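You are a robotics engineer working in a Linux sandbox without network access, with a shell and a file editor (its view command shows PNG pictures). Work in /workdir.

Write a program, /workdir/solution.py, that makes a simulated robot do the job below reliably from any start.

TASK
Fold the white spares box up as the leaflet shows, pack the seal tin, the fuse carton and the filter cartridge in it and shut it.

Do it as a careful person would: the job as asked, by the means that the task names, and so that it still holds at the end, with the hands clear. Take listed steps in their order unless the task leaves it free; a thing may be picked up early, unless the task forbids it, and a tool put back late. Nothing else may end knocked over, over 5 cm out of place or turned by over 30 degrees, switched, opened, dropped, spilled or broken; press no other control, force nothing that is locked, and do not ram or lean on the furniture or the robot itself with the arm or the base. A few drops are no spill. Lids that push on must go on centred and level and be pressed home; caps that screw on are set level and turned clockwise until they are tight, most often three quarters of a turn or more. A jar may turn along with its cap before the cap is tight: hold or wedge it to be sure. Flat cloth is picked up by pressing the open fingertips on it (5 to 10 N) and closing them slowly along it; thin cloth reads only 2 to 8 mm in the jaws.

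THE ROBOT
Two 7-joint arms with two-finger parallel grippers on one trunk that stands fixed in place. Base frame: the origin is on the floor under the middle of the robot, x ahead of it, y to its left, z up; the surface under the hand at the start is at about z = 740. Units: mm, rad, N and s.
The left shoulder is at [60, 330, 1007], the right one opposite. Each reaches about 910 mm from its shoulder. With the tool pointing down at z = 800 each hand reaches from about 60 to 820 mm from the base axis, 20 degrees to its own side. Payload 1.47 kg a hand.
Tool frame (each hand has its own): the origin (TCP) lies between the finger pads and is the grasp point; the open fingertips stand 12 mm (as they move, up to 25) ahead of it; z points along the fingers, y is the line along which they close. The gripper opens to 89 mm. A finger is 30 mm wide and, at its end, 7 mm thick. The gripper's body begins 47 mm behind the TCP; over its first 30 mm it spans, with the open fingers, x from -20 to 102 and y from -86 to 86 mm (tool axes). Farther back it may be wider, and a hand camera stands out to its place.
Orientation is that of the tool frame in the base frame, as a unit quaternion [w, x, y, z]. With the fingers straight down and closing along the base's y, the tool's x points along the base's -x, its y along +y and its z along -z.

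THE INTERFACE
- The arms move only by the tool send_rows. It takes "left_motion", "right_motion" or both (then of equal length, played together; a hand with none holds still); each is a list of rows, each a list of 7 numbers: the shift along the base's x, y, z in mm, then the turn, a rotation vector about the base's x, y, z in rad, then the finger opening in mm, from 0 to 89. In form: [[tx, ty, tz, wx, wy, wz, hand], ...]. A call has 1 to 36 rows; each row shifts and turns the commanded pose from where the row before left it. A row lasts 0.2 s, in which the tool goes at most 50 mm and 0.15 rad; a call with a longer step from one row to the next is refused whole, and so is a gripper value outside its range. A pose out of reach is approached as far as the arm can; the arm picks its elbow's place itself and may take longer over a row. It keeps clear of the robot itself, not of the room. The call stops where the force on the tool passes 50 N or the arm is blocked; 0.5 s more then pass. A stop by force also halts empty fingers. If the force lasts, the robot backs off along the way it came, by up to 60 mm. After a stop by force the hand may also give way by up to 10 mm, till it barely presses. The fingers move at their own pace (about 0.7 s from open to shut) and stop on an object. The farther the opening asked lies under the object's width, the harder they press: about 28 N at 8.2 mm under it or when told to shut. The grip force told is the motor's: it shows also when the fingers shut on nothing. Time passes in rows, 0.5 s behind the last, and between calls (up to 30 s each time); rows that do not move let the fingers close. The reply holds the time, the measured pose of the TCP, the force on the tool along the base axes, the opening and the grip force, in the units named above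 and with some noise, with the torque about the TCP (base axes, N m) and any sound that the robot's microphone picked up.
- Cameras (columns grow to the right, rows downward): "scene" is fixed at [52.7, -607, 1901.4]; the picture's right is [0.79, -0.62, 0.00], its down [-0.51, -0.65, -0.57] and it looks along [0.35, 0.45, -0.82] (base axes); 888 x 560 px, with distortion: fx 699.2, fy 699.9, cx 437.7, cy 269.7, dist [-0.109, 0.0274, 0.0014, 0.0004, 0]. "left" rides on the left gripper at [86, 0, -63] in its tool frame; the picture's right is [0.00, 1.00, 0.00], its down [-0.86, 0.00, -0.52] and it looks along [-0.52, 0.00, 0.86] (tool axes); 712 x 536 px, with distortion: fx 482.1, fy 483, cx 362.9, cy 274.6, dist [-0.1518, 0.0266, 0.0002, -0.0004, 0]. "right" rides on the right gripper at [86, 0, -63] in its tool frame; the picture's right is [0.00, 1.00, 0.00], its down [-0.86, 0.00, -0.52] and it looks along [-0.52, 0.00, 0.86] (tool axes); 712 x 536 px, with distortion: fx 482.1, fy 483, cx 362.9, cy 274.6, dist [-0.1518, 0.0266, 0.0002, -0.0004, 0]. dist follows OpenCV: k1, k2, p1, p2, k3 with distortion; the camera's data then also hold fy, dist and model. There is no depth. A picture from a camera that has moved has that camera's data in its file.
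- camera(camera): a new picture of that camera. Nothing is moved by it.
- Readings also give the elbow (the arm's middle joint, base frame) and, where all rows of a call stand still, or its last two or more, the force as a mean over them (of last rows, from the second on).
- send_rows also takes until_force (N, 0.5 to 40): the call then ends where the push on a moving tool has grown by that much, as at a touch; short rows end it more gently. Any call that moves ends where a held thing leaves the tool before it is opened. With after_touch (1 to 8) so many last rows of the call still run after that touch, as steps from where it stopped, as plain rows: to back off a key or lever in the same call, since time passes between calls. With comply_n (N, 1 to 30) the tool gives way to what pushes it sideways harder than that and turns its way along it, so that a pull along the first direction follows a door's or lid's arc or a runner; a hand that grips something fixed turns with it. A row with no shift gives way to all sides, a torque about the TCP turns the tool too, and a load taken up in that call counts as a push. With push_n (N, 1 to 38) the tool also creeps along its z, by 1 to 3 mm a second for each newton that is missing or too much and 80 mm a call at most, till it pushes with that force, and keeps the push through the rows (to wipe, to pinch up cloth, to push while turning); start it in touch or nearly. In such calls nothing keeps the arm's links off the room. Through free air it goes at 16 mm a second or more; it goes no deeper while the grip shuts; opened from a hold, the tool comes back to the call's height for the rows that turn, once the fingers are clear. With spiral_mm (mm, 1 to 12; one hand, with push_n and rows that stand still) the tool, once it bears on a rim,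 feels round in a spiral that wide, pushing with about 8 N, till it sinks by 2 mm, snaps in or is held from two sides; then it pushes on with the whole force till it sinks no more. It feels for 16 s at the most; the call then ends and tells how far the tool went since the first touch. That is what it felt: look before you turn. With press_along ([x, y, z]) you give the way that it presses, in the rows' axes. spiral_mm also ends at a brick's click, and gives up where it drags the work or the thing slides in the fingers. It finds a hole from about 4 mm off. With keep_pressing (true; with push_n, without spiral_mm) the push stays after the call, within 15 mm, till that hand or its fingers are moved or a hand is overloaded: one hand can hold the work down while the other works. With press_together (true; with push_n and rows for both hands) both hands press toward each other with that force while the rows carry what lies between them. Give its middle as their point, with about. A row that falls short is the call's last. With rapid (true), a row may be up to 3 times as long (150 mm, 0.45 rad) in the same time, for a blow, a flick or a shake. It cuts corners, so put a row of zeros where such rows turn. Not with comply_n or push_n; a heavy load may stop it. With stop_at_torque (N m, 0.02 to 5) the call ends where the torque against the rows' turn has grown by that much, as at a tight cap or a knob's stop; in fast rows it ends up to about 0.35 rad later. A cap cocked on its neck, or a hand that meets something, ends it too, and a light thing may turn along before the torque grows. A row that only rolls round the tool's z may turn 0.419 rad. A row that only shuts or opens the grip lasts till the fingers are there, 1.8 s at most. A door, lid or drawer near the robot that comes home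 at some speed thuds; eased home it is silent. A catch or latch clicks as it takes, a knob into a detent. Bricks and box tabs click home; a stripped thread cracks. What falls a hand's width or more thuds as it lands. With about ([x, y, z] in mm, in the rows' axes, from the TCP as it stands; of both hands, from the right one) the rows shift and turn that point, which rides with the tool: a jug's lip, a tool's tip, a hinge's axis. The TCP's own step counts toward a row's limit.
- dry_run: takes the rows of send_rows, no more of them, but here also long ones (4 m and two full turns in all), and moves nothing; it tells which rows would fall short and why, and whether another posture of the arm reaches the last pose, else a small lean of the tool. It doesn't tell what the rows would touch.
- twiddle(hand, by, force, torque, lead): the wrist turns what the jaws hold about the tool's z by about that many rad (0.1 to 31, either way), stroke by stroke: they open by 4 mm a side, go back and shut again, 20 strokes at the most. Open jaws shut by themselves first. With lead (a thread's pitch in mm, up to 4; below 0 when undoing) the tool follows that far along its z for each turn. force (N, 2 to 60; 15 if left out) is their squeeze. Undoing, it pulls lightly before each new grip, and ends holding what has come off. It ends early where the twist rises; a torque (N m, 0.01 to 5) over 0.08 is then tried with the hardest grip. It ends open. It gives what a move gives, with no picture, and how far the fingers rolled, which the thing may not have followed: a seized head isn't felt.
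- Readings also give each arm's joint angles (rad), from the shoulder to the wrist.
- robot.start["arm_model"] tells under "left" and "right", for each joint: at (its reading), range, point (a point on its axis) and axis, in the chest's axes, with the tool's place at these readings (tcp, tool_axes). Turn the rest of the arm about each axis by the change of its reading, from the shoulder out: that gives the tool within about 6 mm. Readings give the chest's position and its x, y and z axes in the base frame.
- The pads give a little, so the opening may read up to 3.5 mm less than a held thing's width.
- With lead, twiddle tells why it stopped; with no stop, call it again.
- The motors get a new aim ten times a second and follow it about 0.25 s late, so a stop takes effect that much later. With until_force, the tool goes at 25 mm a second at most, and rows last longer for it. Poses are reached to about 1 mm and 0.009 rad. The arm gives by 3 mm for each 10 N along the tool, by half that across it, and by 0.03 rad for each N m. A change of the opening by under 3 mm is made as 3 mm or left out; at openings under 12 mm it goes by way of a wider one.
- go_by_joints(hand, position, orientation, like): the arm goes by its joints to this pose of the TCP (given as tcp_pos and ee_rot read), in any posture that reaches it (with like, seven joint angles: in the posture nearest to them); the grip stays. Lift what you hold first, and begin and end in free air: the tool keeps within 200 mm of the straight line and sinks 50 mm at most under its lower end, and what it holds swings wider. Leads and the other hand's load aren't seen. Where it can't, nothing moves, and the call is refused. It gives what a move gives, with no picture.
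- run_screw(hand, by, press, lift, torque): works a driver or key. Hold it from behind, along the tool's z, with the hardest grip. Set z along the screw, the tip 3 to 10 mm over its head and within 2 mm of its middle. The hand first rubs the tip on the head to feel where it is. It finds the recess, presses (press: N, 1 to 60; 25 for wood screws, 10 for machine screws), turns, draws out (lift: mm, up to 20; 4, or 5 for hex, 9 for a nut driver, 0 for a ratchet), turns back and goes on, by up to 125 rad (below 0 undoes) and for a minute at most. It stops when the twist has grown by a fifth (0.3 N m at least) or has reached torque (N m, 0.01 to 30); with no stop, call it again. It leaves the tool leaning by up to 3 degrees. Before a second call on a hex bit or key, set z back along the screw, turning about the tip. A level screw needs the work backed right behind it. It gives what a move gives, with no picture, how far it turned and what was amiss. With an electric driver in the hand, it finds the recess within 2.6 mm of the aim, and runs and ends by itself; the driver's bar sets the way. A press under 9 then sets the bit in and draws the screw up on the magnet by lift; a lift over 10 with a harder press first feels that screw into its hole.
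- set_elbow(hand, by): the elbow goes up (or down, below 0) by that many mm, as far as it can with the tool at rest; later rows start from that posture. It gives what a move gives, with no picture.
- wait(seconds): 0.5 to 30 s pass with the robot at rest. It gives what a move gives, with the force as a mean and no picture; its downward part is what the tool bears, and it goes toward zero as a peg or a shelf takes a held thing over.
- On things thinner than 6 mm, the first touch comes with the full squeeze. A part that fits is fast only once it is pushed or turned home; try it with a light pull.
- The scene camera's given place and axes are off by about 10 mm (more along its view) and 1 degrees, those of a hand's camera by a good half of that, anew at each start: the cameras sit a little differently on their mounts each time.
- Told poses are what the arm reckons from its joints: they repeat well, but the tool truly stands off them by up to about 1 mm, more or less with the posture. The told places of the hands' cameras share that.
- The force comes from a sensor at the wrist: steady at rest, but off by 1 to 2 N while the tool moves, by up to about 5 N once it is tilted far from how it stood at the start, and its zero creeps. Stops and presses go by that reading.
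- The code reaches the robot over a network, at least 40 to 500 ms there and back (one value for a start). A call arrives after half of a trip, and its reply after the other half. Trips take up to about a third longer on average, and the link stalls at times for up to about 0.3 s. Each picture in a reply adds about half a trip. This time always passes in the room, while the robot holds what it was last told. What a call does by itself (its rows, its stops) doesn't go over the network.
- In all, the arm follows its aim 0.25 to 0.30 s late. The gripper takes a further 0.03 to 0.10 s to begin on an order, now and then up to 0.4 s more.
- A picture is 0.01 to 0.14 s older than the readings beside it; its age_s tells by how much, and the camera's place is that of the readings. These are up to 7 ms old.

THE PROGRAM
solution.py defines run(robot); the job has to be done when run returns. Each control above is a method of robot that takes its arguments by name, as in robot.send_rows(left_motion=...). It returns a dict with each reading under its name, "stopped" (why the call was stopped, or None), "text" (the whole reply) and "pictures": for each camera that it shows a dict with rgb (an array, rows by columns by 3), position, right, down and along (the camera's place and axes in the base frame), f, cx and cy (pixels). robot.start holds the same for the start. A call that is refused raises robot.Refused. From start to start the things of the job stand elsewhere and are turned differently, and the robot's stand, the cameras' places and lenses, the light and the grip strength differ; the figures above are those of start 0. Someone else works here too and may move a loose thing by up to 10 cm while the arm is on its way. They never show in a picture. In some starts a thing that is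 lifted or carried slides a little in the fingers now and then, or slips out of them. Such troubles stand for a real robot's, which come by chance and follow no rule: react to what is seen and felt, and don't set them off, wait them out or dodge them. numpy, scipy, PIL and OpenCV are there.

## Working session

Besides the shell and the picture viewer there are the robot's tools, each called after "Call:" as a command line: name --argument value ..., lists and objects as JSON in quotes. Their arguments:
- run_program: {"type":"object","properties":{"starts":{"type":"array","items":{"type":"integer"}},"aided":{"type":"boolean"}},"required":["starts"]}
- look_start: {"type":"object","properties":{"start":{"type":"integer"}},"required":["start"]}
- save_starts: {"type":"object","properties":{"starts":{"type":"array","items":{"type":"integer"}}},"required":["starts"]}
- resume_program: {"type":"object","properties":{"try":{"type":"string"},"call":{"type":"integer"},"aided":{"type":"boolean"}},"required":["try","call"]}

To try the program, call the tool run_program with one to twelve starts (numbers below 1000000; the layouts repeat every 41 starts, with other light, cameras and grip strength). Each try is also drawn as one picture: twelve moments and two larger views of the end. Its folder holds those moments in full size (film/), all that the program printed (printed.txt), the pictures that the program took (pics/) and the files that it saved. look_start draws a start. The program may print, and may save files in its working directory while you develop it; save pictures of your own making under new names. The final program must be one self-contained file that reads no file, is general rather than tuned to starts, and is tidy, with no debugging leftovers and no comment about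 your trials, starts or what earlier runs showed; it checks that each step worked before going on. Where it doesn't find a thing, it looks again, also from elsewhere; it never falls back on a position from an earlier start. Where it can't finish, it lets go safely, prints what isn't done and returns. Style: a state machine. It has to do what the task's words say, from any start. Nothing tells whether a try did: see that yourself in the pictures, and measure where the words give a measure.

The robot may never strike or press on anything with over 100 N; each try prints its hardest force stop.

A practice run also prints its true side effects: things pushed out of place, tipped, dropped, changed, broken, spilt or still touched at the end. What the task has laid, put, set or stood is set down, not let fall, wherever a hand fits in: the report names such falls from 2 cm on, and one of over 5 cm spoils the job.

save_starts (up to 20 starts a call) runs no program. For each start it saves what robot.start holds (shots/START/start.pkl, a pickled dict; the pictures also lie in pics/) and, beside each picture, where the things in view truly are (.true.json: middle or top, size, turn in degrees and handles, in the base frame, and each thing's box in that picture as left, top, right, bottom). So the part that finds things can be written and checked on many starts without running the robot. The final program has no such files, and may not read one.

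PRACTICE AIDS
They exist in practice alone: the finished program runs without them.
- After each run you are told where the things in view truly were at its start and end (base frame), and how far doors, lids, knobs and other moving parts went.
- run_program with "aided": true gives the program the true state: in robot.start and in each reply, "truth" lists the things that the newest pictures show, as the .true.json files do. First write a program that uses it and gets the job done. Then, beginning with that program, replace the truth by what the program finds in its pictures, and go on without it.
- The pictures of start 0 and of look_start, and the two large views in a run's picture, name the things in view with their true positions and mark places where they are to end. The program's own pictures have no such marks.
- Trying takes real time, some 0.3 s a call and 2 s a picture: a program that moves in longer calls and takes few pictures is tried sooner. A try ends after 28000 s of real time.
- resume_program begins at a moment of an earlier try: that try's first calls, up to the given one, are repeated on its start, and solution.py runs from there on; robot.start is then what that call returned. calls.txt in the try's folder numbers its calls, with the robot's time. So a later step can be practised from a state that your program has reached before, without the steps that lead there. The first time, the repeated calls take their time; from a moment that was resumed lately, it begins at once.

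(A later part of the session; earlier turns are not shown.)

```bash
cd /workdir && cat src/d_fold.py src/dbg.py
```

```text
# ---------------------------------------------------------------- folding the tray
# The blank lies with its lid away from the robot. One hand holds it down, the other one folds.

MID = CARD / 2                          # height of the creases over the table
HAND_AT = {1: 'left', -1: 'right'}


class Flap(namedtuple('Flap', 'name hinge out length camera top lean push', defaults=[28, 10])):
    """A panel to fold: a point under its crease, the way out to its edge, and how the hand goes about it.

    That is: the side of the hand's camera, the angle to fold to, the greatest lean, and the push that lifts the edge.
    """

    def pad(self, out, z, lean, g, finger=1):
        """The tip of the outer (or, with -1, the inner) pad at this place beside the crease."""
        R = axes(leaning(self.out, lean), self.camera)
        return tip_at(self.hinge + self.out * out + Z * z, R, g, self.out * finger)

    def above(self, g=45):
        return self.pad(self.length + 10, 60, 5, g)


def over_hold(point, toward, lean, camera, g):
    return tip_at(point + Z * 25, axes(leaning(toward, lean), camera), g)


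def hold(arms, hand, force):
    """Comes down from a pose of over_hold and keeps the card pressed."""
    arms.shift(hand, -Z * 13, step=12)
    arms.press(hand, force)


def bear_on(arms, hand, way, push, free):
    """Moves on along `way` until the finger pushes with about that force, and only lightly on the table."""
    for _ in range(4):
        felt = arms.force(hand) - free
        missing = push + felt @ way
        if abs(missing) < 1.2 and felt[2] < 8:
            return
        arms.shift(hand, way * np.clip(missing / STIFFNESS, -4, 5) + Z * beyond(felt[2], 6) / 5, step=2)


def roll_up(arms, hand, flap):
    """Takes the pad, and by friction the edge that it bears on, up round the flap's crease."""
    start = tip_of(arms.aim[hand], flap.out) - flap.hinge
    radius, floor, g = start @ flap.out, start[2], arms.aim[hand].g
    arms.go(hand, *(flap.pad(radius * cos(t), floor + radius * sin(t), 5 + t / 4, g) for t in range(5, 51, 5)), step=6)


def lift_flap(arms, hand, flap):
    """Lays a pad against the edge of a flap that lies flat, and rolls it up; harder, if the edge slips off."""
    for push in flap.push + vec(0, 3, 5):
        arms.go(hand, flap.pad(flap.length + 10, 25, 5, 45), flap.pad(flap.length + 10, 4, 5, 45), step=12)
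        free = arms.force(hand)
        arms.lower(hand, 7, tip_of(arms.pose(hand), flap.out)[2] - TABLE - 2, force=2, step=0.8)
        arms.floor[hand] = tip_of(arms.aim[hand], flap.out)[2] - TABLE
        down = moved(arms.aim[hand], -Z * 1.2 - flap.out)
        arms.go(hand, down, moved(down, -flap.out * (8 + push / STIFFNESS)), step=2.5)
        bear_on(arms, hand, -flap.out, push, free)
        if (arms.force(hand) - free) @ flap.out < push / 2:
            raise Trouble('the finger found no edge to bear on')
        roll_up(arms, hand, flap)
        if (arms.force(hand) - free) @ flap.out > 3:
            return
    raise Trouble('the %s slips off the finger' % flap.name)


def fold_over(arms, hand, flap, g):
    """Lets a lifted flap sink back, gets under its edge and pushes it round."""
    r = flap.length

    def pushing(t):
        lean = min(np.interp(t, [40, 90, 150], [10, 18, 28]), flap.lean)
        under = np.interp(t, [20, 80, 110, 150], [11, 14, 13, 6])
        if t > 90 - lean:
            out, z = (r - under) * cos(t), (r - under) * sin(t)
        else:
            out, z = r * cos(t) - under * sin(lean), r * sin(t) - under * cos(lean)
        return flap.pad(out + MID * sin(t), max(3.5, MID + z - MID * cos(t)), lean, np.interp(t, [90, 130], [g, 14]))

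    arms.go(hand, flap.pad(r * cos(50) + 10, r * sin(50) + 6, 15, g), flap.pad(r + 8, 30, 10, g),
            flap.pad(r + 6, 3.5, 10, g), step=14)
    arms.go(hand, *map(pushing, range(10, min(flap.top, 140) + 1, 10)), step=8)
    if flap.top > 140:
        arms.go(hand, pushing(flap.top), step=2)


def let_rise(arms, hand, flap):
    """Lets go of a flap that was folded so far over that it springs back to about upright."""
    back = [(-22, -14, 25, 20), (2, -5, 20, 45), (22, 8, 20, 45)]
    arms.go(hand, *(flap.pad(out, flap.length + z, min(lean, flap.lean), g) for out, z, lean, g in back), step=12)


def side_wall(box, side):
    return Flap(HAND_AT[side] + ' side', box.at(0, side * 81.5), box.L * side, 49.5, box.A, 156)


def over_base(box, side):
    """Where the other hand holds while this side is worked on."""
    return over_hold(box.at(0, -side * 12), -box.L * side, 25, -box.L * side, 50)


def at_ear(box, side, end, along, inward, back=0):
    """The inner pad's tip beside an ear's crease, with the outer finger just outside the side wall."""
    out = box.L * side
    g = max(12, (inward + np.interp(along, [-22, 0], [7, 11])) / cos(22))
    point = box.at(end * (63 + along), side * (81.5 - inward), max(8, 3.5 + g * sin(22)))
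    R = axes(leaning(out, 22), box.A)
    return tip_at(point - R[:, 2] * back, R, g, -out)


def over_ear(box, side, end):
    return at_ear(box, side, end, 56, -36, 65)


def fold_ear(arms, box, side, end):
    """Sweeps an ear round with the inner finger, while the outer one backs the side wall.

    A back ear is folded farther: one that stands out over the back wall jams it.
    """
    sweep = [(56, -10), (54, 6), (47, 20), (37, 30), (22, 37), (0, 37), (-22, 31), (-38, 23)] + [(-38, 14)] * (end > 0)
    for path, step in (([(56, -36, 2)], 15), (sweep, 9), ([(-52, 26), (-78, 26), (-78, 26, 55)], 14)):
        arms.go(HAND_AT[side], *(at_ear(box, side, end, *p) for p in path), step=step)


def straighten(arms, box, side):
    """Pushes a side wall upright again, which its ears have levered outward."""
    path = [(30, 60), (24, 35), (0, 35), (20, 38), (24, 70)]
    arms.go(HAND_AT[side], *(side_wall(box, side).pad(*p, 20, 30) for p in path), step=15)


def inner_wall(box):
    return Flap('inner wall', box.at(-118, 0), -box.A, 52.5, box.L, 110, push=8)


def behind_front(box):
    """Where the left hand holds while the front wall is raised."""
    return over_hold(box.at(32, 0), box.A, 30, box.L, 0)


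def raise_front_wall(arms, box, free):
    """Goes on from the creased inner wall: bears on its fold, and takes the front wall up by it."""
    wall = Flap('front wall', box.at(-66.5, 0), -box.A, 58, box.L, 90)
    arms.go('right', wall.pad(63, 34, 8, 65), wall.pad(63, 5, 5, 65), step=9)
    arms.go('right', wall.pad(63, arms.floor['right'] - 0.9, 5, 65), step=2)
    arms.shift('right', box.A * 9, step=2.5)
    bear_on(arms, 'right', box.A, 9, free)
    roll_up(arms, 'right', wall)
    fold_over(arms, 'right', wall, 65)
    arms.go('right', wall.pad(45, 45, 20, 65), wall.pad(60, 100, 20, 65), step=15)


def on_back_ears(box, z, g):
    return tip_at(box.at(68, 0, z), axes(leaning(box.A, 15), box.A), g)


def hold_sides(arms, box):
    """Pushes both back ears down, which stands the sides upright and levels the front ears.

    The hand keeps its height, not its force: on the ears' slanting edges the fingertips curl in.
    """
    arms.go('left', on_back_ears(box, 60, 89), step=12)
    free = arms.force('left')
    arms.go('left', *(on_back_ears(box, z, g) for z, g in ((55, 86), (49.5, 72), (39, 72))), step=1.5)
    if (arms.force('left') - free)[2] < 2:
        raise Trouble('the fingers missed the back ears')


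def rolling(box, out, z, lean, g, aside=0):
    """The right hand's inner pad at the front wall. Leaning `aside`, it leaves room for the left hand."""
    R = turn(box.A, aside) @ axes(leaning(-box.A, lean), box.L)
    return tip_at(box.at(-66.5 - out, -25, z + 15 * sin(aside)), R, g, box.A)


def before_front(box):
    return rolling(box, 85, 112, 15, 60)


def roll_inner_wall(arms, box):
    """Rolls the inner wall over the ears with one finger, while the other one backs the front wall."""
    def round_crease(t, r):
        out, z = -8 - r * cos(t) - MID * sin(t), 53 - r * sin(t) + MID * cos(t)
        lean = np.interp(t, [0, 30, 65], [30, 22, 0])
        return rolling(box, out, z, lean, (2.5 - out) / cos(lean))

    arms.go('right', rolling(box, 85, 58, 15, 60), rolling(box, 66, 64, 25, 60), step=15)
    arms.go('right', *(rolling(box, *p, 28, 62) for p in [(48, 74), (24, 78), (0, 78), (-25, 75), (-44, 68)]), step=7)
    arms.go('right', *(round_crease(t, 36 + t / 20) for t in range(-10, 61, 10)), step=5)
    squeeze = [(-31, 19, 34, 0), (-33, 13, 36, 10), (-35, 6, 38, 22),
               (-27, 6, 30, 22), (-20, 6, 22, 22), (-4, 6, 0, 22)]
    arms.go('right', *(rolling(box, out, z, 0, g, aside) for out, z, g, aside in squeeze), step=3, rest=2)
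    if arms.width('right') > 27:
        arms.shift('right', 0 * Z, 89, rest=3)
        raise Trouble('the inner wall did not come down')


def on_wall_top(box, z, aside=0):
    return tip_at(box.at(-62, 52 + aside, z + 15 * sin(40)), axes(leaning(box.L, 40), box.L), 0)


def press_tabs(arms, box):
    """The left hand presses the front wall's top, while the right one lets the tabs find their slots."""
    arms.go('left', on_back_ears(box, 90, 89), step=12)
    arms.go('left', moved(on_wall_top(box, 105, 50), box.A * 70), on_wall_top(box, 80, 15), on_wall_top(box, 60))
    for force in (27, 36, 38):
        arms.press('left', force)
        for g in (0, 17):
            arms.shift('right', 0 * Z, g, rest=3)
        if 'click' in arms.heard:
            break
    arms.go('right', rolling(box, -19, 10, 0, 32, 22), rolling(box, -19, 70, 0, 32, 22), step=15)
    arms.release('left')


def fold_poses(box):
    """The poses in folding that take the longest and the shortest reach."""
    for side in (1, -1):
        yield HAND_AT[side], over_ear(box, side, 1)
        yield HAND_AT[side], at_ear(box, side, 1, 47, 20)
        yield HAND_AT[side], at_ear(box, side, -1, 56, -36)
        yield HAND_AT[-side], over_base(box, side)
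    yield 'left', behind_front(box)
    yield 'left', on_back_ears(box, 80, 89)
    yield 'right', rolling(box, -35, 6, 0, 38)
    yield 'right', over_spare(box.at(34, 0), box.deg, 56, 70)


# ---- development aids
import pickle, sys, traceback
_print=print
def print(*a):
    with open('dbg.txt','a') as fh: _print(*a,file=fh)
    if str(a[0]).startswith(('Not done','The box is')): _print(*a)
_calls=[0]; _prev=[]; TRUTH={}
def spy(robot):
    class S:
        start=robot.start; Refused=robot.Refused
        def __getattr__(s,n):
            f=getattr(robot,n)
            def g(**kw):
                r=f(**kw); _calls[0]+=1
                st=[fr.name for fr in traceback.extract_stack()[:-1] if fr.filename.endswith('solution.py') and fr.name not in('run','send','follow','go','w','<lambda>','<listcomp>','note')]
                d={k:v for k,v in r.items() if k not in('pictures','text')}; d['stack']=st; d['box']=numbers(JOB.box) if JOB.box else None
                with open('log.pkl','ab') as fh: pickle.dump((_calls[0],n,kw,d),fh)
                for t in r.get('truth',[]): TRUTH[t['name']]=t
                if r.get('heard'): print('   heard #%d'%_calls[0],r['heard'],st[-2:])
                why=r.get('stopped')
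                if why and 'as much as was asked' not in why and 'left the tool' not in why: print('   STOP #%d'%_calls[0],why[:90],st[-3:])
                return r
            return g
    return S()
def ang(T):
    s=['%s=%.0f'%(''.join(w[0] for w in n.split()[3:]).upper() if len(n.split())>4 else n.split()[3],t['now']) for n,t in sorted(T.items()) if 'now' in t and abs(t['now'])>=1 and n.startswith('white')]
    b=T.get('white spares box')
    if b: s+=['@%.0f,%.0f,%.0f'%(*b['centre'][:2],wrap(b['yaw']+90))]+(['TILT%s'%b['tilt']] if b['tilt'] else [])
    return s
def _wrap(name):
    f=getattr(Job,name)
    def w(self):
        try: nxt=f(self)
        except Trouble: nxt='!'; raise
        finally:
            a=ang(TRUTH); e=''
            b=TRUTH.get('white spares box')
            if b and self.box and name.startswith(('inspect','survey')): e='err %.0f,%.0f,%.1f'%(*(self.box.o[:2]-b['centre'][:2]),wrap(self.box.deg-b['yaw']-90))
            print('%s #%d t%.0f %s'%(name,_calls[0],self.arms.read['time_s'],e),' '.join(x for x in a if x not in _prev)); _prev[:]=a
            with open('state_%03d.pkl'%_calls[0],'wb') as fh: pickle.dump(dict(lens={h:(l.fix,l.gain) for h,l in self.lenses.items()},box=self.box and numbers(self.box),spares={n:numbers(p) for n,p in self.spares.items()},undone=self.undone,fallen=self.fallen,folded=self.folded,floor=self.arms.floor,heard=self.arms.heard),fh)
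            if name=='survey' and self.room:
                with open('room.pkl','wb') as fh: pickle.dump((np.packbits(self.room.open),self.room.edge,{n:numbers(p) for n,p in self.spares.items()}),fh)
        return nxt
    setattr(Job,name,w)
for _n in Job.STATES: _wrap(_n)
def run(robot):
    global JOB
    JOB=Job(spy(robot)); JOB.run()
```

Call:
run_program --starts '[902,909,915,923]' --aided false

```text
start 902: the program ran to its end; ended at 599 s after 306 calls; force stops 0; side effects: none; picture: runs/109_start902/film.png
truly, at the start (base frame, mm): white spares box middle [449.0, 150.0, 741.0], turned -84.0 degrees; seal tin middle [550.0, -46.0, 750.0], turned 47.0 degrees; white spares box inside top [450.0, 151.0, 743.0], turned -84.0 degrees; fuse carton middle [438.0, -118.0, 750.0], turned -50.0 degrees; filter cartridge middle [510.0, -211.0, 750.0], turned -146.0 degrees; white spares box front wall middle [357.0, 141.0, 741.0], turned to -0.0 degrees (shut 90.0, open 0.0); white spares box left side middle [438.0, 257.0, 741.0], turned to -0.0 degrees (shut 90.0, open 0.0); white spares box wall top middle [328.0, 138.0, 741.0], turned to -0.0 degrees (shut 90.0, open 0.0); white spares box left front ear middle [346.0, 247.0, 741.0], turned to -0.0 degrees (shut 90.0, open 0.0); white spares box back wall middle [540.0, 160.0, 741.0], turned to -0.0 degrees (shut 90.0, open 0.0); white spares box right side middle [460.0, 44.0, 741.0], turned to -0.0 degrees (shut 90.0, open 0.0); white spares box inner wall middle [300.0, 135.0, 741.0], turned to -0.0 degrees (shut 90.0, open 0.0); white spares box left back ear middle [529.0, 266.0, 741.0], turned to 0.0 degrees (shut 90.0, open 0.0); white spares box right front ear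 middle [368.0, 35.0, 741.0], turned to -0.0 degrees (shut 90.0, open 0.0); white spares box right back ear middle [551.0, 53.0, 741.0], turned to 0.0 degrees (shut 90.0, open 0.0); white spares box lid middle [627.0, 169.0, 741.0], turned to -0.0 degrees (shut 90.0, open 0.0)
truly, at the end (base frame, mm): white spares box middle [470.0, 19.0, 741.0], turned 1.0 degrees; worn seal middle [422.0, 388.0, 745.0], turned 90.0 degrees; grease tub middle [232.0, -520.0, 764.0], turned -90.0 degrees; care caddy middle [412.0, -645.0, 750.0], turned -90.0 degrees; oil bottle middle [232.0, -668.0, 785.0], turned -90.0 degrees
truly, parts that move: white spares box front wall turns from 90 (shut) to 0 (open) degrees: -0 at the start, -0.1 to 90.5 on the way, 89.4 at the end; white spares box left side turns from 90 (shut) to 0 (open) degrees: -0 at the start, -0 to 147.7 on the way, 89.5 at the end; white spares box wall top turns from 90 (shut) to 0 (open) degrees: -0 at the start, -0 to 97.6 on the way, 91.3 at the end; white spares box left front ear turns from 90 (shut) to 0 (open) degrees: -0 at the start, -28.7 to 152.2 on the way, 89.6 at the end; white spares box back wall turns from 90 (shut) to 0 (open) degrees: -0 at the start, -0.6 to 90.5 on the way, 87.6 at the end; white spares box right side turns from 90 (shut) to 0 (open) degrees: -0 at the start, -0 to 144.8 on the way, 89.6 at the end; white spares box inner wall turns from 90 (shut) to 0 (open) degrees: -0 at the start, -0 to 110.1 on the way, 87.9 at the end; white spares box left back ear turns from 90 (shut) to 0 (open) degrees: 0 at the start, -28.6 to 162.3 on the way, 89.4 at the end
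The box is folded, packed and shut.

start 909: the program ran to its end; ended at 653 s after 350 calls; force stops 0; side effects: none; picture: runs/109_start909/film.png
truly, at the start (base frame, mm): white spares box middle [473.0, 129.0, 741.0], turned -83.0 degrees; seal tin middle [398.0, -76.0, 750.0], turned -81.0 degrees; white spares box inside top [475.0, 129.0, 743.0], turned -83.0 degrees; fuse carton middle [490.0, -64.0, 750.0], turned 64.0 degrees; filter cartridge middle [483.0, -192.0, 750.0], turned 33.0 degrees; white spares box left side middle [460.0, 236.0, 741.0], turned to -0.0 degrees (shut 90.0, open 0.0); white spares box left front ear middle [368.0, 224.0, 741.0], turned to -0.0 degrees (shut 90.0, open 0.0); white spares box front wall middle [381.0, 118.0, 741.0], turned to -0.0 degrees (shut 90.0, open 0.0); box leaflet middle [788.0, -235.0, 873.0], turned -95.0 degrees; white spares box wall top middle [353.0, 114.0, 741.0], turned to -0.0 degrees (shut 90.0, open 0.0); white spares box inner wall middle [324.0, 111.0, 741.0], turned to -0.0 degrees (shut 90.0, open 0.0); white spares box left back ear middle [551.0, 247.0, 741.0], turned to 0.0 degrees (shut 90.0, open 0.0); white spares box back wall middle [564.0, 140.0, 741.0], turned to -0.0 degrees (shut 90.0, open 0.0); white spares box right side middle [486.0, 23.0, 741.0], turned to -0.0 degrees (shut 90.0, open 0.0); white spares box right front ear middle [394.0, 12.0, 741.0], turned to -0.0 degrees (shut 90.0, open 0.0); worn seal middle [472.0, 388.0, 745.0], turned 90.0 degrees
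truly, at the end (base frame, mm): white spares box middle [475.0, 24.0, 741.0], turned 0.0 degrees; knurled piston nut middle [542.0, 513.0, 872.0], turned -90.0 degrees; follower plate middle [542.0, 513.0, 858.0], turned 90.0 degrees; new seal middle [542.0, 513.0, 847.0], turned 90.0 degrees; guide ring middle [542.0, 513.0, 834.0], turned 90.0 degrees; new seal middle [542.0, 513.0, 820.0], turned 90.0 degrees; grease tub middle [282.0, -520.0, 764.0], turned -90.0 degrees; worn seal middle [472.0, 388.0, 745.0], turned 90.0 degrees; worn seal middle [562.0, 388.0, 745.0], turned 90.0 degrees; care caddy middle [462.0, -645.0, 750.0], turned -90.0 degrees; oil bottle middle [282.0, -668.0, 785.0], turned -90.0 degrees
truly, parts that move: white spares box left side turns from 90 (shut) to 0 (open) degrees: -0 at the start, -0 to 146.2 on the way, 89.2 at the end; white spares box left front ear turns from 90 (shut) to 0 (open) degrees: -0 at the start, -25 to 155 on the way, 89.6 at the end; white spares box front wall turns from 90 (shut) to 0 (open) degrees: -0 at the start, -0.1 to 90.6 on the way, 89.5 at the end; white spares box wall top turns from 90 (shut) to 0 (open) degrees: -0 at the start, -0 to 89.4 on the way, 86.1 at the end; white spares box inner wall turns from 90 (shut) to 0 (open) degrees: -0 at the start, -0 to 124.9 on the way, 93.6 at the end; white spares box left back ear turns from 90 (shut) to 0 (open) degrees: 0 at the start, -25 to 163.6 on the way, 89.4 at the end; white spares box back wall turns from 90 (shut) to 0 (open) degrees: -0 at the start, -0.7 to 90.5 on the way, 87.5 at the end; white spares box right side turns from 90 (shut) to 0 (open) degrees: -0 at the start, -0 to 146 on the way, 89.3 at the end
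Trouble in pack: the fuse carton is not between the fingers
The box is folded, packed and shut.

start 915: the program ran to its end; ended at 609 s after 335 calls; force stops 0; side effects: none; picture: runs/109_start915/film.png
truly, at the start (base frame, mm): white spares box middle [384.0, -74.0, 741.0], turned -61.0 degrees; seal tin middle [591.0, -200.0, 750.0], turned -12.0 degrees; white spares box inside top [385.0, -73.0, 743.0], turned -61.0 degrees; fuse carton middle [484.0, -237.0, 750.0], turned 165.0 degrees; filter cartridge middle [428.0, -306.0, 750.0], turned -173.0 degrees; white spares box left back ear middle [412.0, 64.0, 741.0], turned to 0.0 degrees (shut 90.0, open 0.0); white spares box left side middle [332.0, 20.0, 741.0], turned to -0.0 degrees (shut 90.0, open 0.0); white spares box back wall middle [465.0, -29.0, 741.0], turned to -0.0 degrees (shut 90.0, open 0.0); white spares box left lid wing middle [497.0, 98.0, 741.0], turned to 0.0 degrees (shut 90.0, open 0.0); white spares box left front ear middle [251.0, -25.0, 741.0], turned to -0.0 degrees (shut 90.0, open 0.0); white spares box lid middle [541.0, 13.0, 741.0], turned to -0.0 degrees (shut 90.0, open 0.0); white spares box front wall middle [303.0, -119.0, 741.0], turned to -0.0 degrees (shut 90.0, open 0.0); white spares box right front ear middle [355.0, -213.0, 741.0], turned to -0.0 degrees (shut 90.0, open 0.0); white spares box right side middle [436.0, -168.0, 741.0], turned to -0.0 degrees (shut 90.0, open 0.0); box leaflet middle [771.0, -344.0, 873.0], turned -90.0 degrees; white spares box wall top middle [278.0, -133.0, 741.0], turned to -0.0 degrees (shut 90.0, open 0.0)
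truly, at the end (base frame, mm): white spares box middle [467.0, -69.0, 741.0], turned 0.0 degrees; white spares box inside top [467.0, -68.0, 743.0], turned 0.0 degrees; knurled piston nut middle [492.0, 413.0, 872.0], turned -90.0 degrees; follower plate middle [492.0, 412.0, 858.0], turned 90.0 degrees; new seal middle [492.0, 412.0, 847.0], turned 90.0 degrees; guide ring middle [492.0, 412.0, 834.0], turned 90.0 degrees; new seal middle [492.0, 412.0, 820.0], turned 90.0 degrees; worn seal middle [422.0, 288.0, 745.0], turned 90.0 degrees; scrap tray middle [492.0, 553.0, 754.0], turned -90.0 degrees; worn seal middle [512.0, 288.0, 745.0], turned 90.0 degrees; grease tub middle [232.0, -620.0, 764.0], turned -90.0 degrees; white spares box wall top middle [467.0, -133.0, 793.0], turned to 87.2 degrees (shut 90.0, open 0.0)
truly, parts that move: white spares box left back ear turns from 90 (shut) to 0 (open) degrees: 0 at the start, -25.6 to 163.2 on the way, 89.5 at the end; white spares box left side turns from 90 (shut) to 0 (open) degrees: -0 at the start, -0.1 to 146.3 on the way, 89.3 at the end; white spares box back wall turns from 90 (shut) to 0 (open) degrees: -0 at the start, -0.6 to 90.5 on the way, 87.5 at the end; white spares box left lid wing turns from 90 (shut) to 0 (open) degrees: 0 at the start, 0 to 172 on the way, 97.2 at the end; white spares box left front ear turns from 90 (shut) to 0 (open) degrees: -0 at the start, -25.7 to 154.6 on the way, 89.6 at the end; white spares box lid turns from 90 (shut) to 0 (open) degrees: -0 at the start, -0.2 to 92.4 on the way, 92.4 at the end; white spares box front wall turns from 90 (shut) to 0 (open) degrees: -0 at the start, -0.1 to 90.5 on the way, 89.5 at the end; white spares box right front ear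 turns from 90 (shut) to 0 (open) degrees: -0 at the start, -24.8 to 153.1 on the way, 89.6 at the end
The box is folded, packed and shut.

start 923: the program ran to its end; ended at 622 s after 331 calls; force stops 0; side effects: none; picture: runs/109_start923/film.png
truly, at the start (base frame, mm): white spares box middle [385.0, 100.0, 741.0], turned -88.0 degrees; seal tin middle [424.0, -128.0, 750.0], turned -60.0 degrees; white spares box inside top [387.0, 100.0, 743.0], turned -88.0 degrees; fuse carton middle [331.0, -146.0, 750.0], turned -96.0 degrees; filter cartridge middle [520.0, -154.0, 750.0], turned 75.0 degrees; white spares box front wall middle [293.0, 96.0, 741.0], turned to -0.0 degrees (shut 90.0, open 0.0); white spares box back wall middle [478.0, 104.0, 741.0], turned to -0.0 degrees (shut 90.0, open 0.0); white spares box left side middle [381.0, 207.0, 741.0], turned to -0.0 degrees (shut 90.0, open 0.0); white spares box right side middle [390.0, -7.0, 741.0], turned to -0.0 degrees (shut 90.0, open 0.0); white spares box wall top middle [264.0, 95.0, 741.0], turned to -0.0 degrees (shut 90.0, open 0.0); white spares box left front ear middle [289.0, 203.0, 741.0], turned to -0.0 degrees (shut 90.0, open 0.0); white spares box right front ear middle [297.0, -11.0, 741.0], turned to -0.0 degrees (shut 90.0, open 0.0); white spares box inner wall middle [236.0, 94.0, 741.0], turned to -0.0 degrees (shut 90.0, open 0.0); white spares box left back ear middle [473.0, 211.0, 741.0], turned to 0.0 degrees (shut 90.0, open 0.0); white spares box right back ear middle [481.0, -3.0, 741.0], turned to 0.0 degrees (shut 90.0, open 0.0); white spares box lid middle [565.0, 108.0, 741.0], turned to -0.0 degrees (shut 90.0, open 0.0)
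truly, at the end (base frame, mm): white spares box middle [458.0, -18.0, 741.0], turned 0.0 degrees; worn seal middle [422.0, 338.0, 745.0], turned 90.0 degrees; worn seal middle [512.0, 338.0, 745.0], turned 90.0 degrees; grease tub middle [232.0, -570.0, 764.0], turned -90.0 degrees; care caddy middle [412.0, -695.0, 750.0], turned -90.0 degrees
truly, parts that move: white spares box front wall turns from 90 (shut) to 0 (open) degrees: -0 at the start, -0.1 to 90.5 on the way, 89.4 at the end; white spares box back wall turns from 90 (shut) to 0 (open) degrees: -0 at the start, -0.3 to 90.5 on the way, 87.6 at the end; white spares box left side turns from 90 (shut) to 0 (open) degrees: -0 at the start, -0 to 146.3 on the way, 91 at the end; white spares box right side turns from 90 (shut) to 0 (open) degrees: -0 at the start, -0 to 146.1 on the way, 89.7 at the end; white spares box wall top turns from 90 (shut) to 0 (open) degrees: -0 at the start, -0 to 97.5 on the way, 90.8 at the end; white spares box left front ear turns from 90 (shut) to 0 (open) degrees: -0 at the start, -25.4 to 154.8 on the way, 89.6 at the end; white spares box right front ear turns from 90 (shut) to 0 (open) degrees: -0 at the start, -24.9 to 154.7 on the way, 89.6 at the end; white spares box inner wall turns from 90 (shut) to 0 (open) degrees: -0 at the start, -0 to 109.7 on the way, 88.4 at the end
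The box is folded, packed and shut.
```

View /workdir/runs/109_start902/film.png

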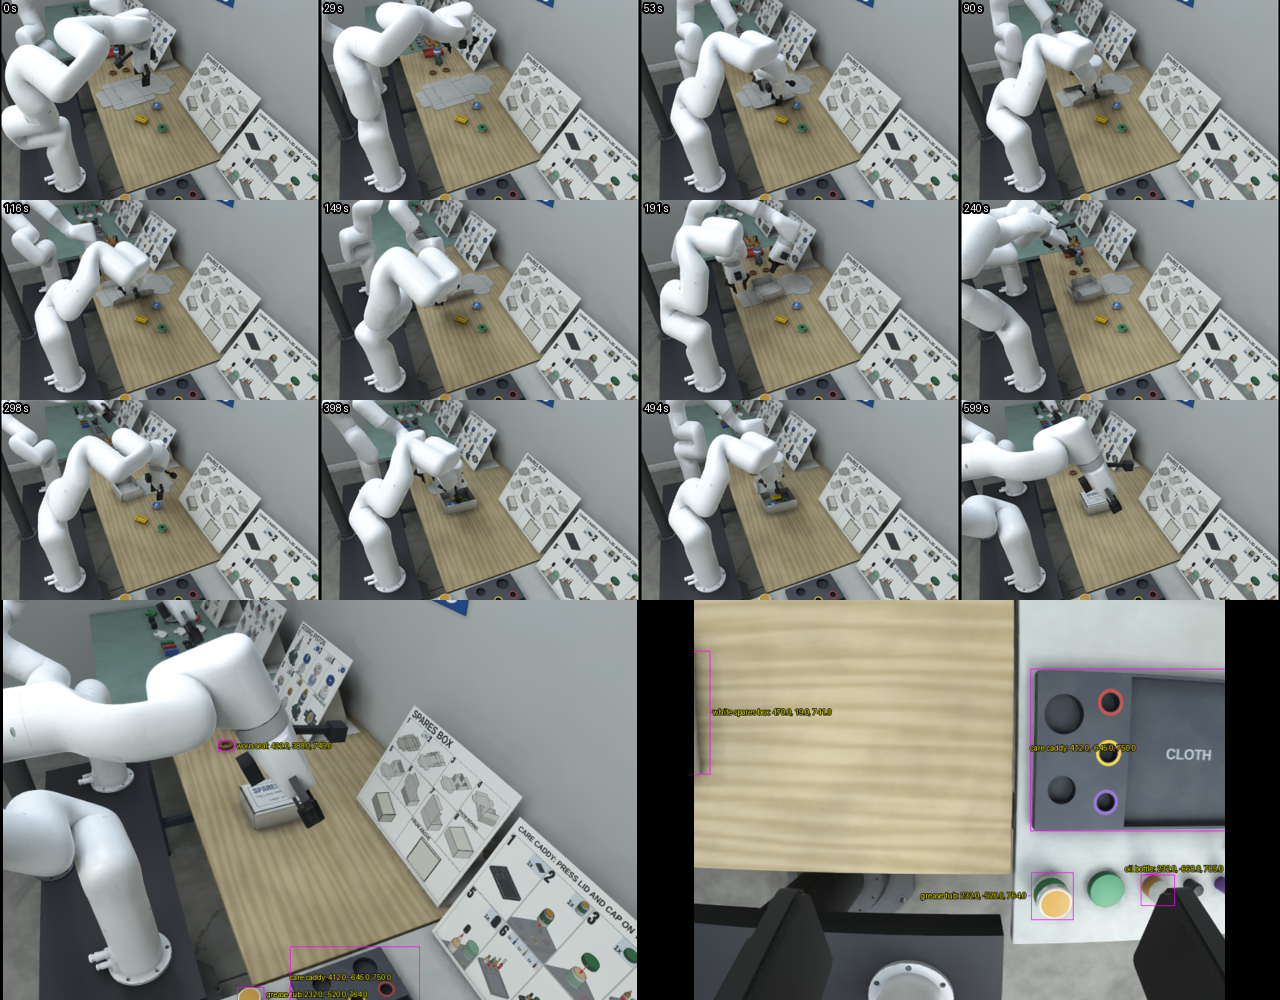

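```bash
cd /workdir && ls runs/109_start902 runs/109_start902/film; ls runs/109_start902/pics | tail -5; ls start0 start0/pics
```

```text
runs/109_start902:
calls.txt
film
film.png
pics
printed.txt
solution.py

runs/109_start902/film:
00_0s.png
01_29s.png
02_53s.png
03_90s.png
04_116s.png
05_149s.png
06_191s.png
07_240s.png
08_298s.png
09_398s.png
10_494s.png
11_599s.png
343_left.png
344_right.json
344_right.png
346_left.json
346_left.png
start0:
pics

start0/pics:
000_left.json
000_left.png
000_right.json
000_right.png
000_scene.json
000_scene.png
```

```bash
cd /workdir && ls; ls tmp | grep -i leaf; find . -iname "*leaf*" | head
```

```text
__pycache__
dev
old
pics
runs
shots
solution.py
src
start0
tmp
leaf.png
./tmp/leaf.png
```

View /workdir/tmp/leaf.png

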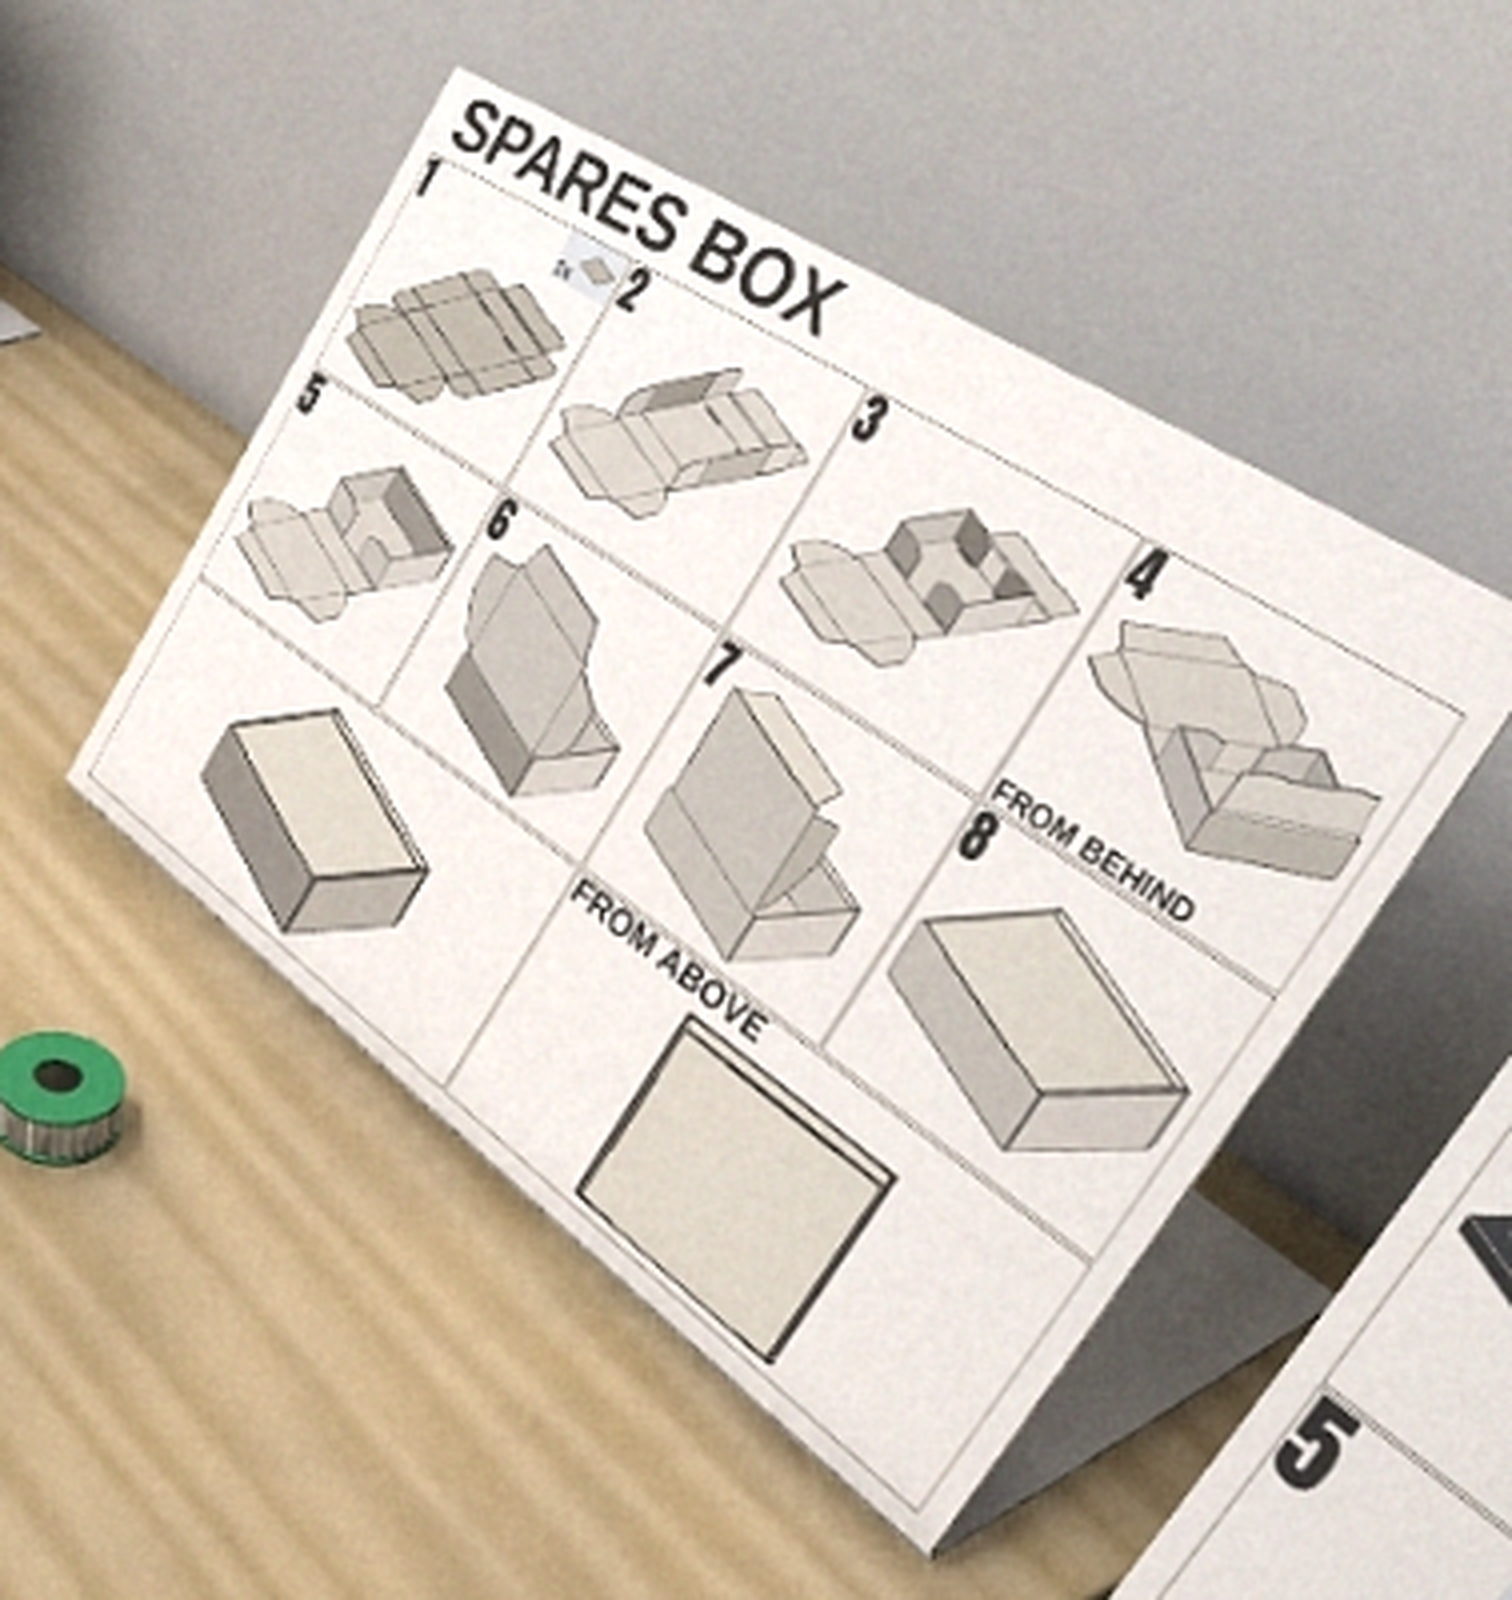

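```bash
cd /workdir && grep -H "STOP" runs/10[1-7]_*/dbg.txt | cut -c1-220; cat dev/log.py; cat dev/res.py; cat tmp/x.py
```

```text
runs/101_start821/dbg.txt:   STOP #24 stopped in row 24 (left hand): the force on the tool passed its limit at 50 N (the reading ['drag', 'slide']
runs/101_start826/dbg.txt:   STOP #25 stopped in row 32 (left hand): the force on the tool passed its limit at 50 N (the reading ['drag', 'slide']
runs/102_start829/dbg.txt:   STOP #333 stopped in row 17 (left hand): the force on the tool passed its limit at 50 N (the reading ['close_lid', 'bring_lid_over', 'push']
runs/102_start841/dbg.txt:   STOP #24 stopped in row 4 (left hand): the force on the tool passed its limit at 50 N (the readings ['drag', 'slide']
runs/102_start841/dbg.txt:   STOP #46 stopped in row 18 (left hand): the force on the tool passed its limit at 50 N (the reading ['drag', 'slide']
runs/102_start842/dbg.txt:   STOP #99 stopped in row 5 (left hand): the force on the tool passed its limit at 50 N (the readings ['fold_ears', 'fold_ear']
runs/102_start843/dbg.txt:   STOP #70 stopped in row 4 (right hand): the force on the tool passed its limit at 50 N (the reading ['raise_sides', 'hold', 'press']
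runs/105_start825/dbg.txt:   STOP #24 stopped in row 5 (left hand): the force on the tool passed its limit at 50 N (the readings ['drag', 'slide']
runs/105_start849/dbg.txt:   STOP #24 stopped in row 13 (left hand): the force on the tool passed its limit at 50 N (the reading ['drag', 'slide']
runs/107_start841/dbg.txt:   STOP #24 stopped in row 8 (left hand): the force on the tool passed its limit at 50 N (the readings ['drag', 'slide']
runs/107_start881/dbg.txt:   STOP #109 stopped in row 13 (right hand): the force on the tool passed its limit at 50 N (the readin ['drag', 'slide']
runs/107_start884/dbg.txt:   STOP #322 stopped in row 8 (left hand): the force on the tool passed its limit at 50 N (the readings ['close_lid', 'bring_lid_over', 'push']
# dev/log.py RUN a b : the calls a..b of a run
import sys; sys.path.insert(0,'/workdir/dev')
from logs import *
def wrap(d): return (d+180)%360-180
def ang(T):
    s=['%s=%.0f'%(''.join(w[0] for w in n.split()[3:]).upper() if len(n.split())>4 else n.split()[3],t['now']) for n,t in sorted(T.items()) if 'now' in t and abs(t['now'])>=1 and n.startswith('white')]
    b=T.get('white spares box')
    if b: s+=['@%.0f,%.0f,%.0f'%(*b['centre'][:2],wrap(b['yaw']+90))]+(['TILT%s'%b['tilt']] if b['tilt'] else [])
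    s+=['%s@%.0f,%.0f,%.0f'%(n.split()[1][:4],*t['centre'][:2],t['centre'][2]-740) for n,t in T.items() if n in('seal tin','fuse carton','filter cartridge')]
    return s
if __name__=='__main__':
  T={}; prev=[]; a,b=int(sys.argv[2]),int(sys.argv[3])
  for n,name,kw,r in logs(sys.argv[1]):
    for t in r.get('truth',[]): T[t['name']]=t
    now=ang(T)
    if a<=n<=b and name!='camera':
        bx=r['box']; R=Rotation.from_euler('z',bx[2] if bx is not None else 0,degrees=True).as_matrix(); o=np.array([*bx[:2],740]) if bx is not None else 0
        s='%d t%.0f %s'%(n,r['time_s'],'.'.join(r['stack'][-2:]))
        for h in('left','right'):
            if h+'_motion' in kw or kw.get('hand')==h or len(sys.argv)>4:
                w=r[h+'_width']; tip=r[h+'_tcp_pos']+q2R(r[h+'_ee_rot'])[:,2]*np.interp(w,[0,10,30,50,70,89],[24.6,25,24.9,22.8,19,12.1])
                s+=' |%s %s f=%s w%.1f'%(h[0],','.join('%.0f'%v for v in (tip-o)@R),','.join('%.0f'%v for v in np.array(r[h+'_wrist_force'])@R),w)
        print(s,'STOP' if r.get('stopped') else '',r.get('heard',''),'|',' '.join(w for w in now if w not in prev))
    if name!='camera' or not a<=n<=b: prev=now
# dev/res.py RUN CALL STATE [python lines run on job] : builds a solution.py that resumes RUN after CALL in STATE
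import sys,base64,zlib,os,subprocess
exec(open('/workdir/dev/rv.py').read())
run,n,st=sys.argv[1],int(sys.argv[2]),sys.argv[3]
S=state(run,n); f='/workdir/runs/%s/room.pkl'%run
if os.path.exists(f): R=pickle.load(open(f,'rb'))
else:
    s0=state(run,13); r=Room(views(run,*[c[0] for c in cams(run) if c[0]<=13]),Place(*s0['box'])); R=(np.packbits(r.open),r.edge,s0['spares'])
def plain(x):
    if isinstance(x,dict): return {k:plain(v) for k,v in x.items()}
    if isinstance(x,(list,tuple)): return [plain(v) for v in x]
    if isinstance(x,np.ndarray): return x.tolist()
    if isinstance(x,np.generic): return x.item()
    return x
blob=base64.b64encode(zlib.compress(bytes(R[0]))).decode()
open('/workdir/tmp/resume.py','w').write('''
import base64,zlib
def run(robot):
    global JOB
    job=JOB=Job(spy(robot)); S=%r; R=%r
    for h,(fix,gain) in S['lens'].items(): job.lenses[h].fix,job.lenses[h].gain=vec(*fix),vec(*gain)
    job.box=Place(*S['box']); job.spares={n:Place(*p) for n,p in S['spares'].items()}; job.undone=S['undone']
    job.folded=S.get('folded',{}); job.arms.floor=S.get('floor',{'left':1.5,'right':1.5}); job.visits['turn_tray']=int(abs(job.box.deg-90)<20 and 'packing the spares' not in job.undone)
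    job.arms.heard=S.get('heard','click' if 'folding the box' not in job.undone else '')
    r=job.room=Room.__new__(Room); r.level=grid(vec(560,0,TABLE),720,4); r.edge=R[0]; r.awkward=[]
    r.open=np.unpackbits(np.frombuffer(zlib.decompress(base64.b64decode(%r)),np.uint8))[:361*361].reshape(361,361)>0
    r.measure({n:Place(*p) for n,p in R[1].items()})
    with open('room.pkl','wb') as fh: pickle.dump((np.packbits(r.open),r.edge,R[1]),fh)
    %s
    job.run(%r)
'''%(plain(S),plain(R[1:]),blob,'; '.join(sys.argv[4:]) or 'pass',st))
subprocess.run(['/workdir/dev/mk.sh','tmp/resume.py',*os.environ.get('X','').split()])
def P(tag,*names):
    names=names or ('front wall','wall top','inner wall')
    a=JOB.arms; b=JOB.box
    s=' '.join('%s=%.1f'%(''.join(w[0] for w in n.split()).upper(),TRUTH['white spares box '+n]['now']) for n in names if 'white spares box '+n in TRUTH)
    t=TRUTH['white spares box']
    for h in HANDS: s+=' |%s %s f=%s w%.1f'%(h[0],','.join('%.1f'%v for v in b.local(tip_of(a.pose(h)))),','.join('%.0f'%v for v in a.force(h)@b.R),a.width(h))
    print('#%d'%_calls[0],tag,s,'box %.1f,%.1f,%.1f'%(*b.local(vec(*t['centre']))[:2],wrap(t['yaw']+90-b.deg)),'tilt',t['tilt'],a.read.get('heard','')); a.read.pop('heard',0)
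def foot():
    F,W,I=(TRUTH['white spares box '+p]['now'] for p in('front wall','wall top','inner wall'))
    return 'foot %.2f %.2f'%(-66.5-51.5*cos(F)+7*sin(F+W-90)+52*sin(270-F-W-I),1.5+51.5*sin(F)+7*cos(F+W-90)-52*cos(270-F-W-I))
def only(f):
    def go(self,state=None):
        try: f(self,self.arms,self.box)
        except Trouble as e: _print('TROUBLE',e)
    Job.run=go
def trace(arms,*names,extra=lambda:''):
    note=arms.note
    def n2(r):
        r=note(r); P(traceback.extract_stack()[-4].name[:9]+extra(),*names); return r
    arms.note=n2
LID=('back wall','lid','lid flap','left lid wing','right lid wing')
```

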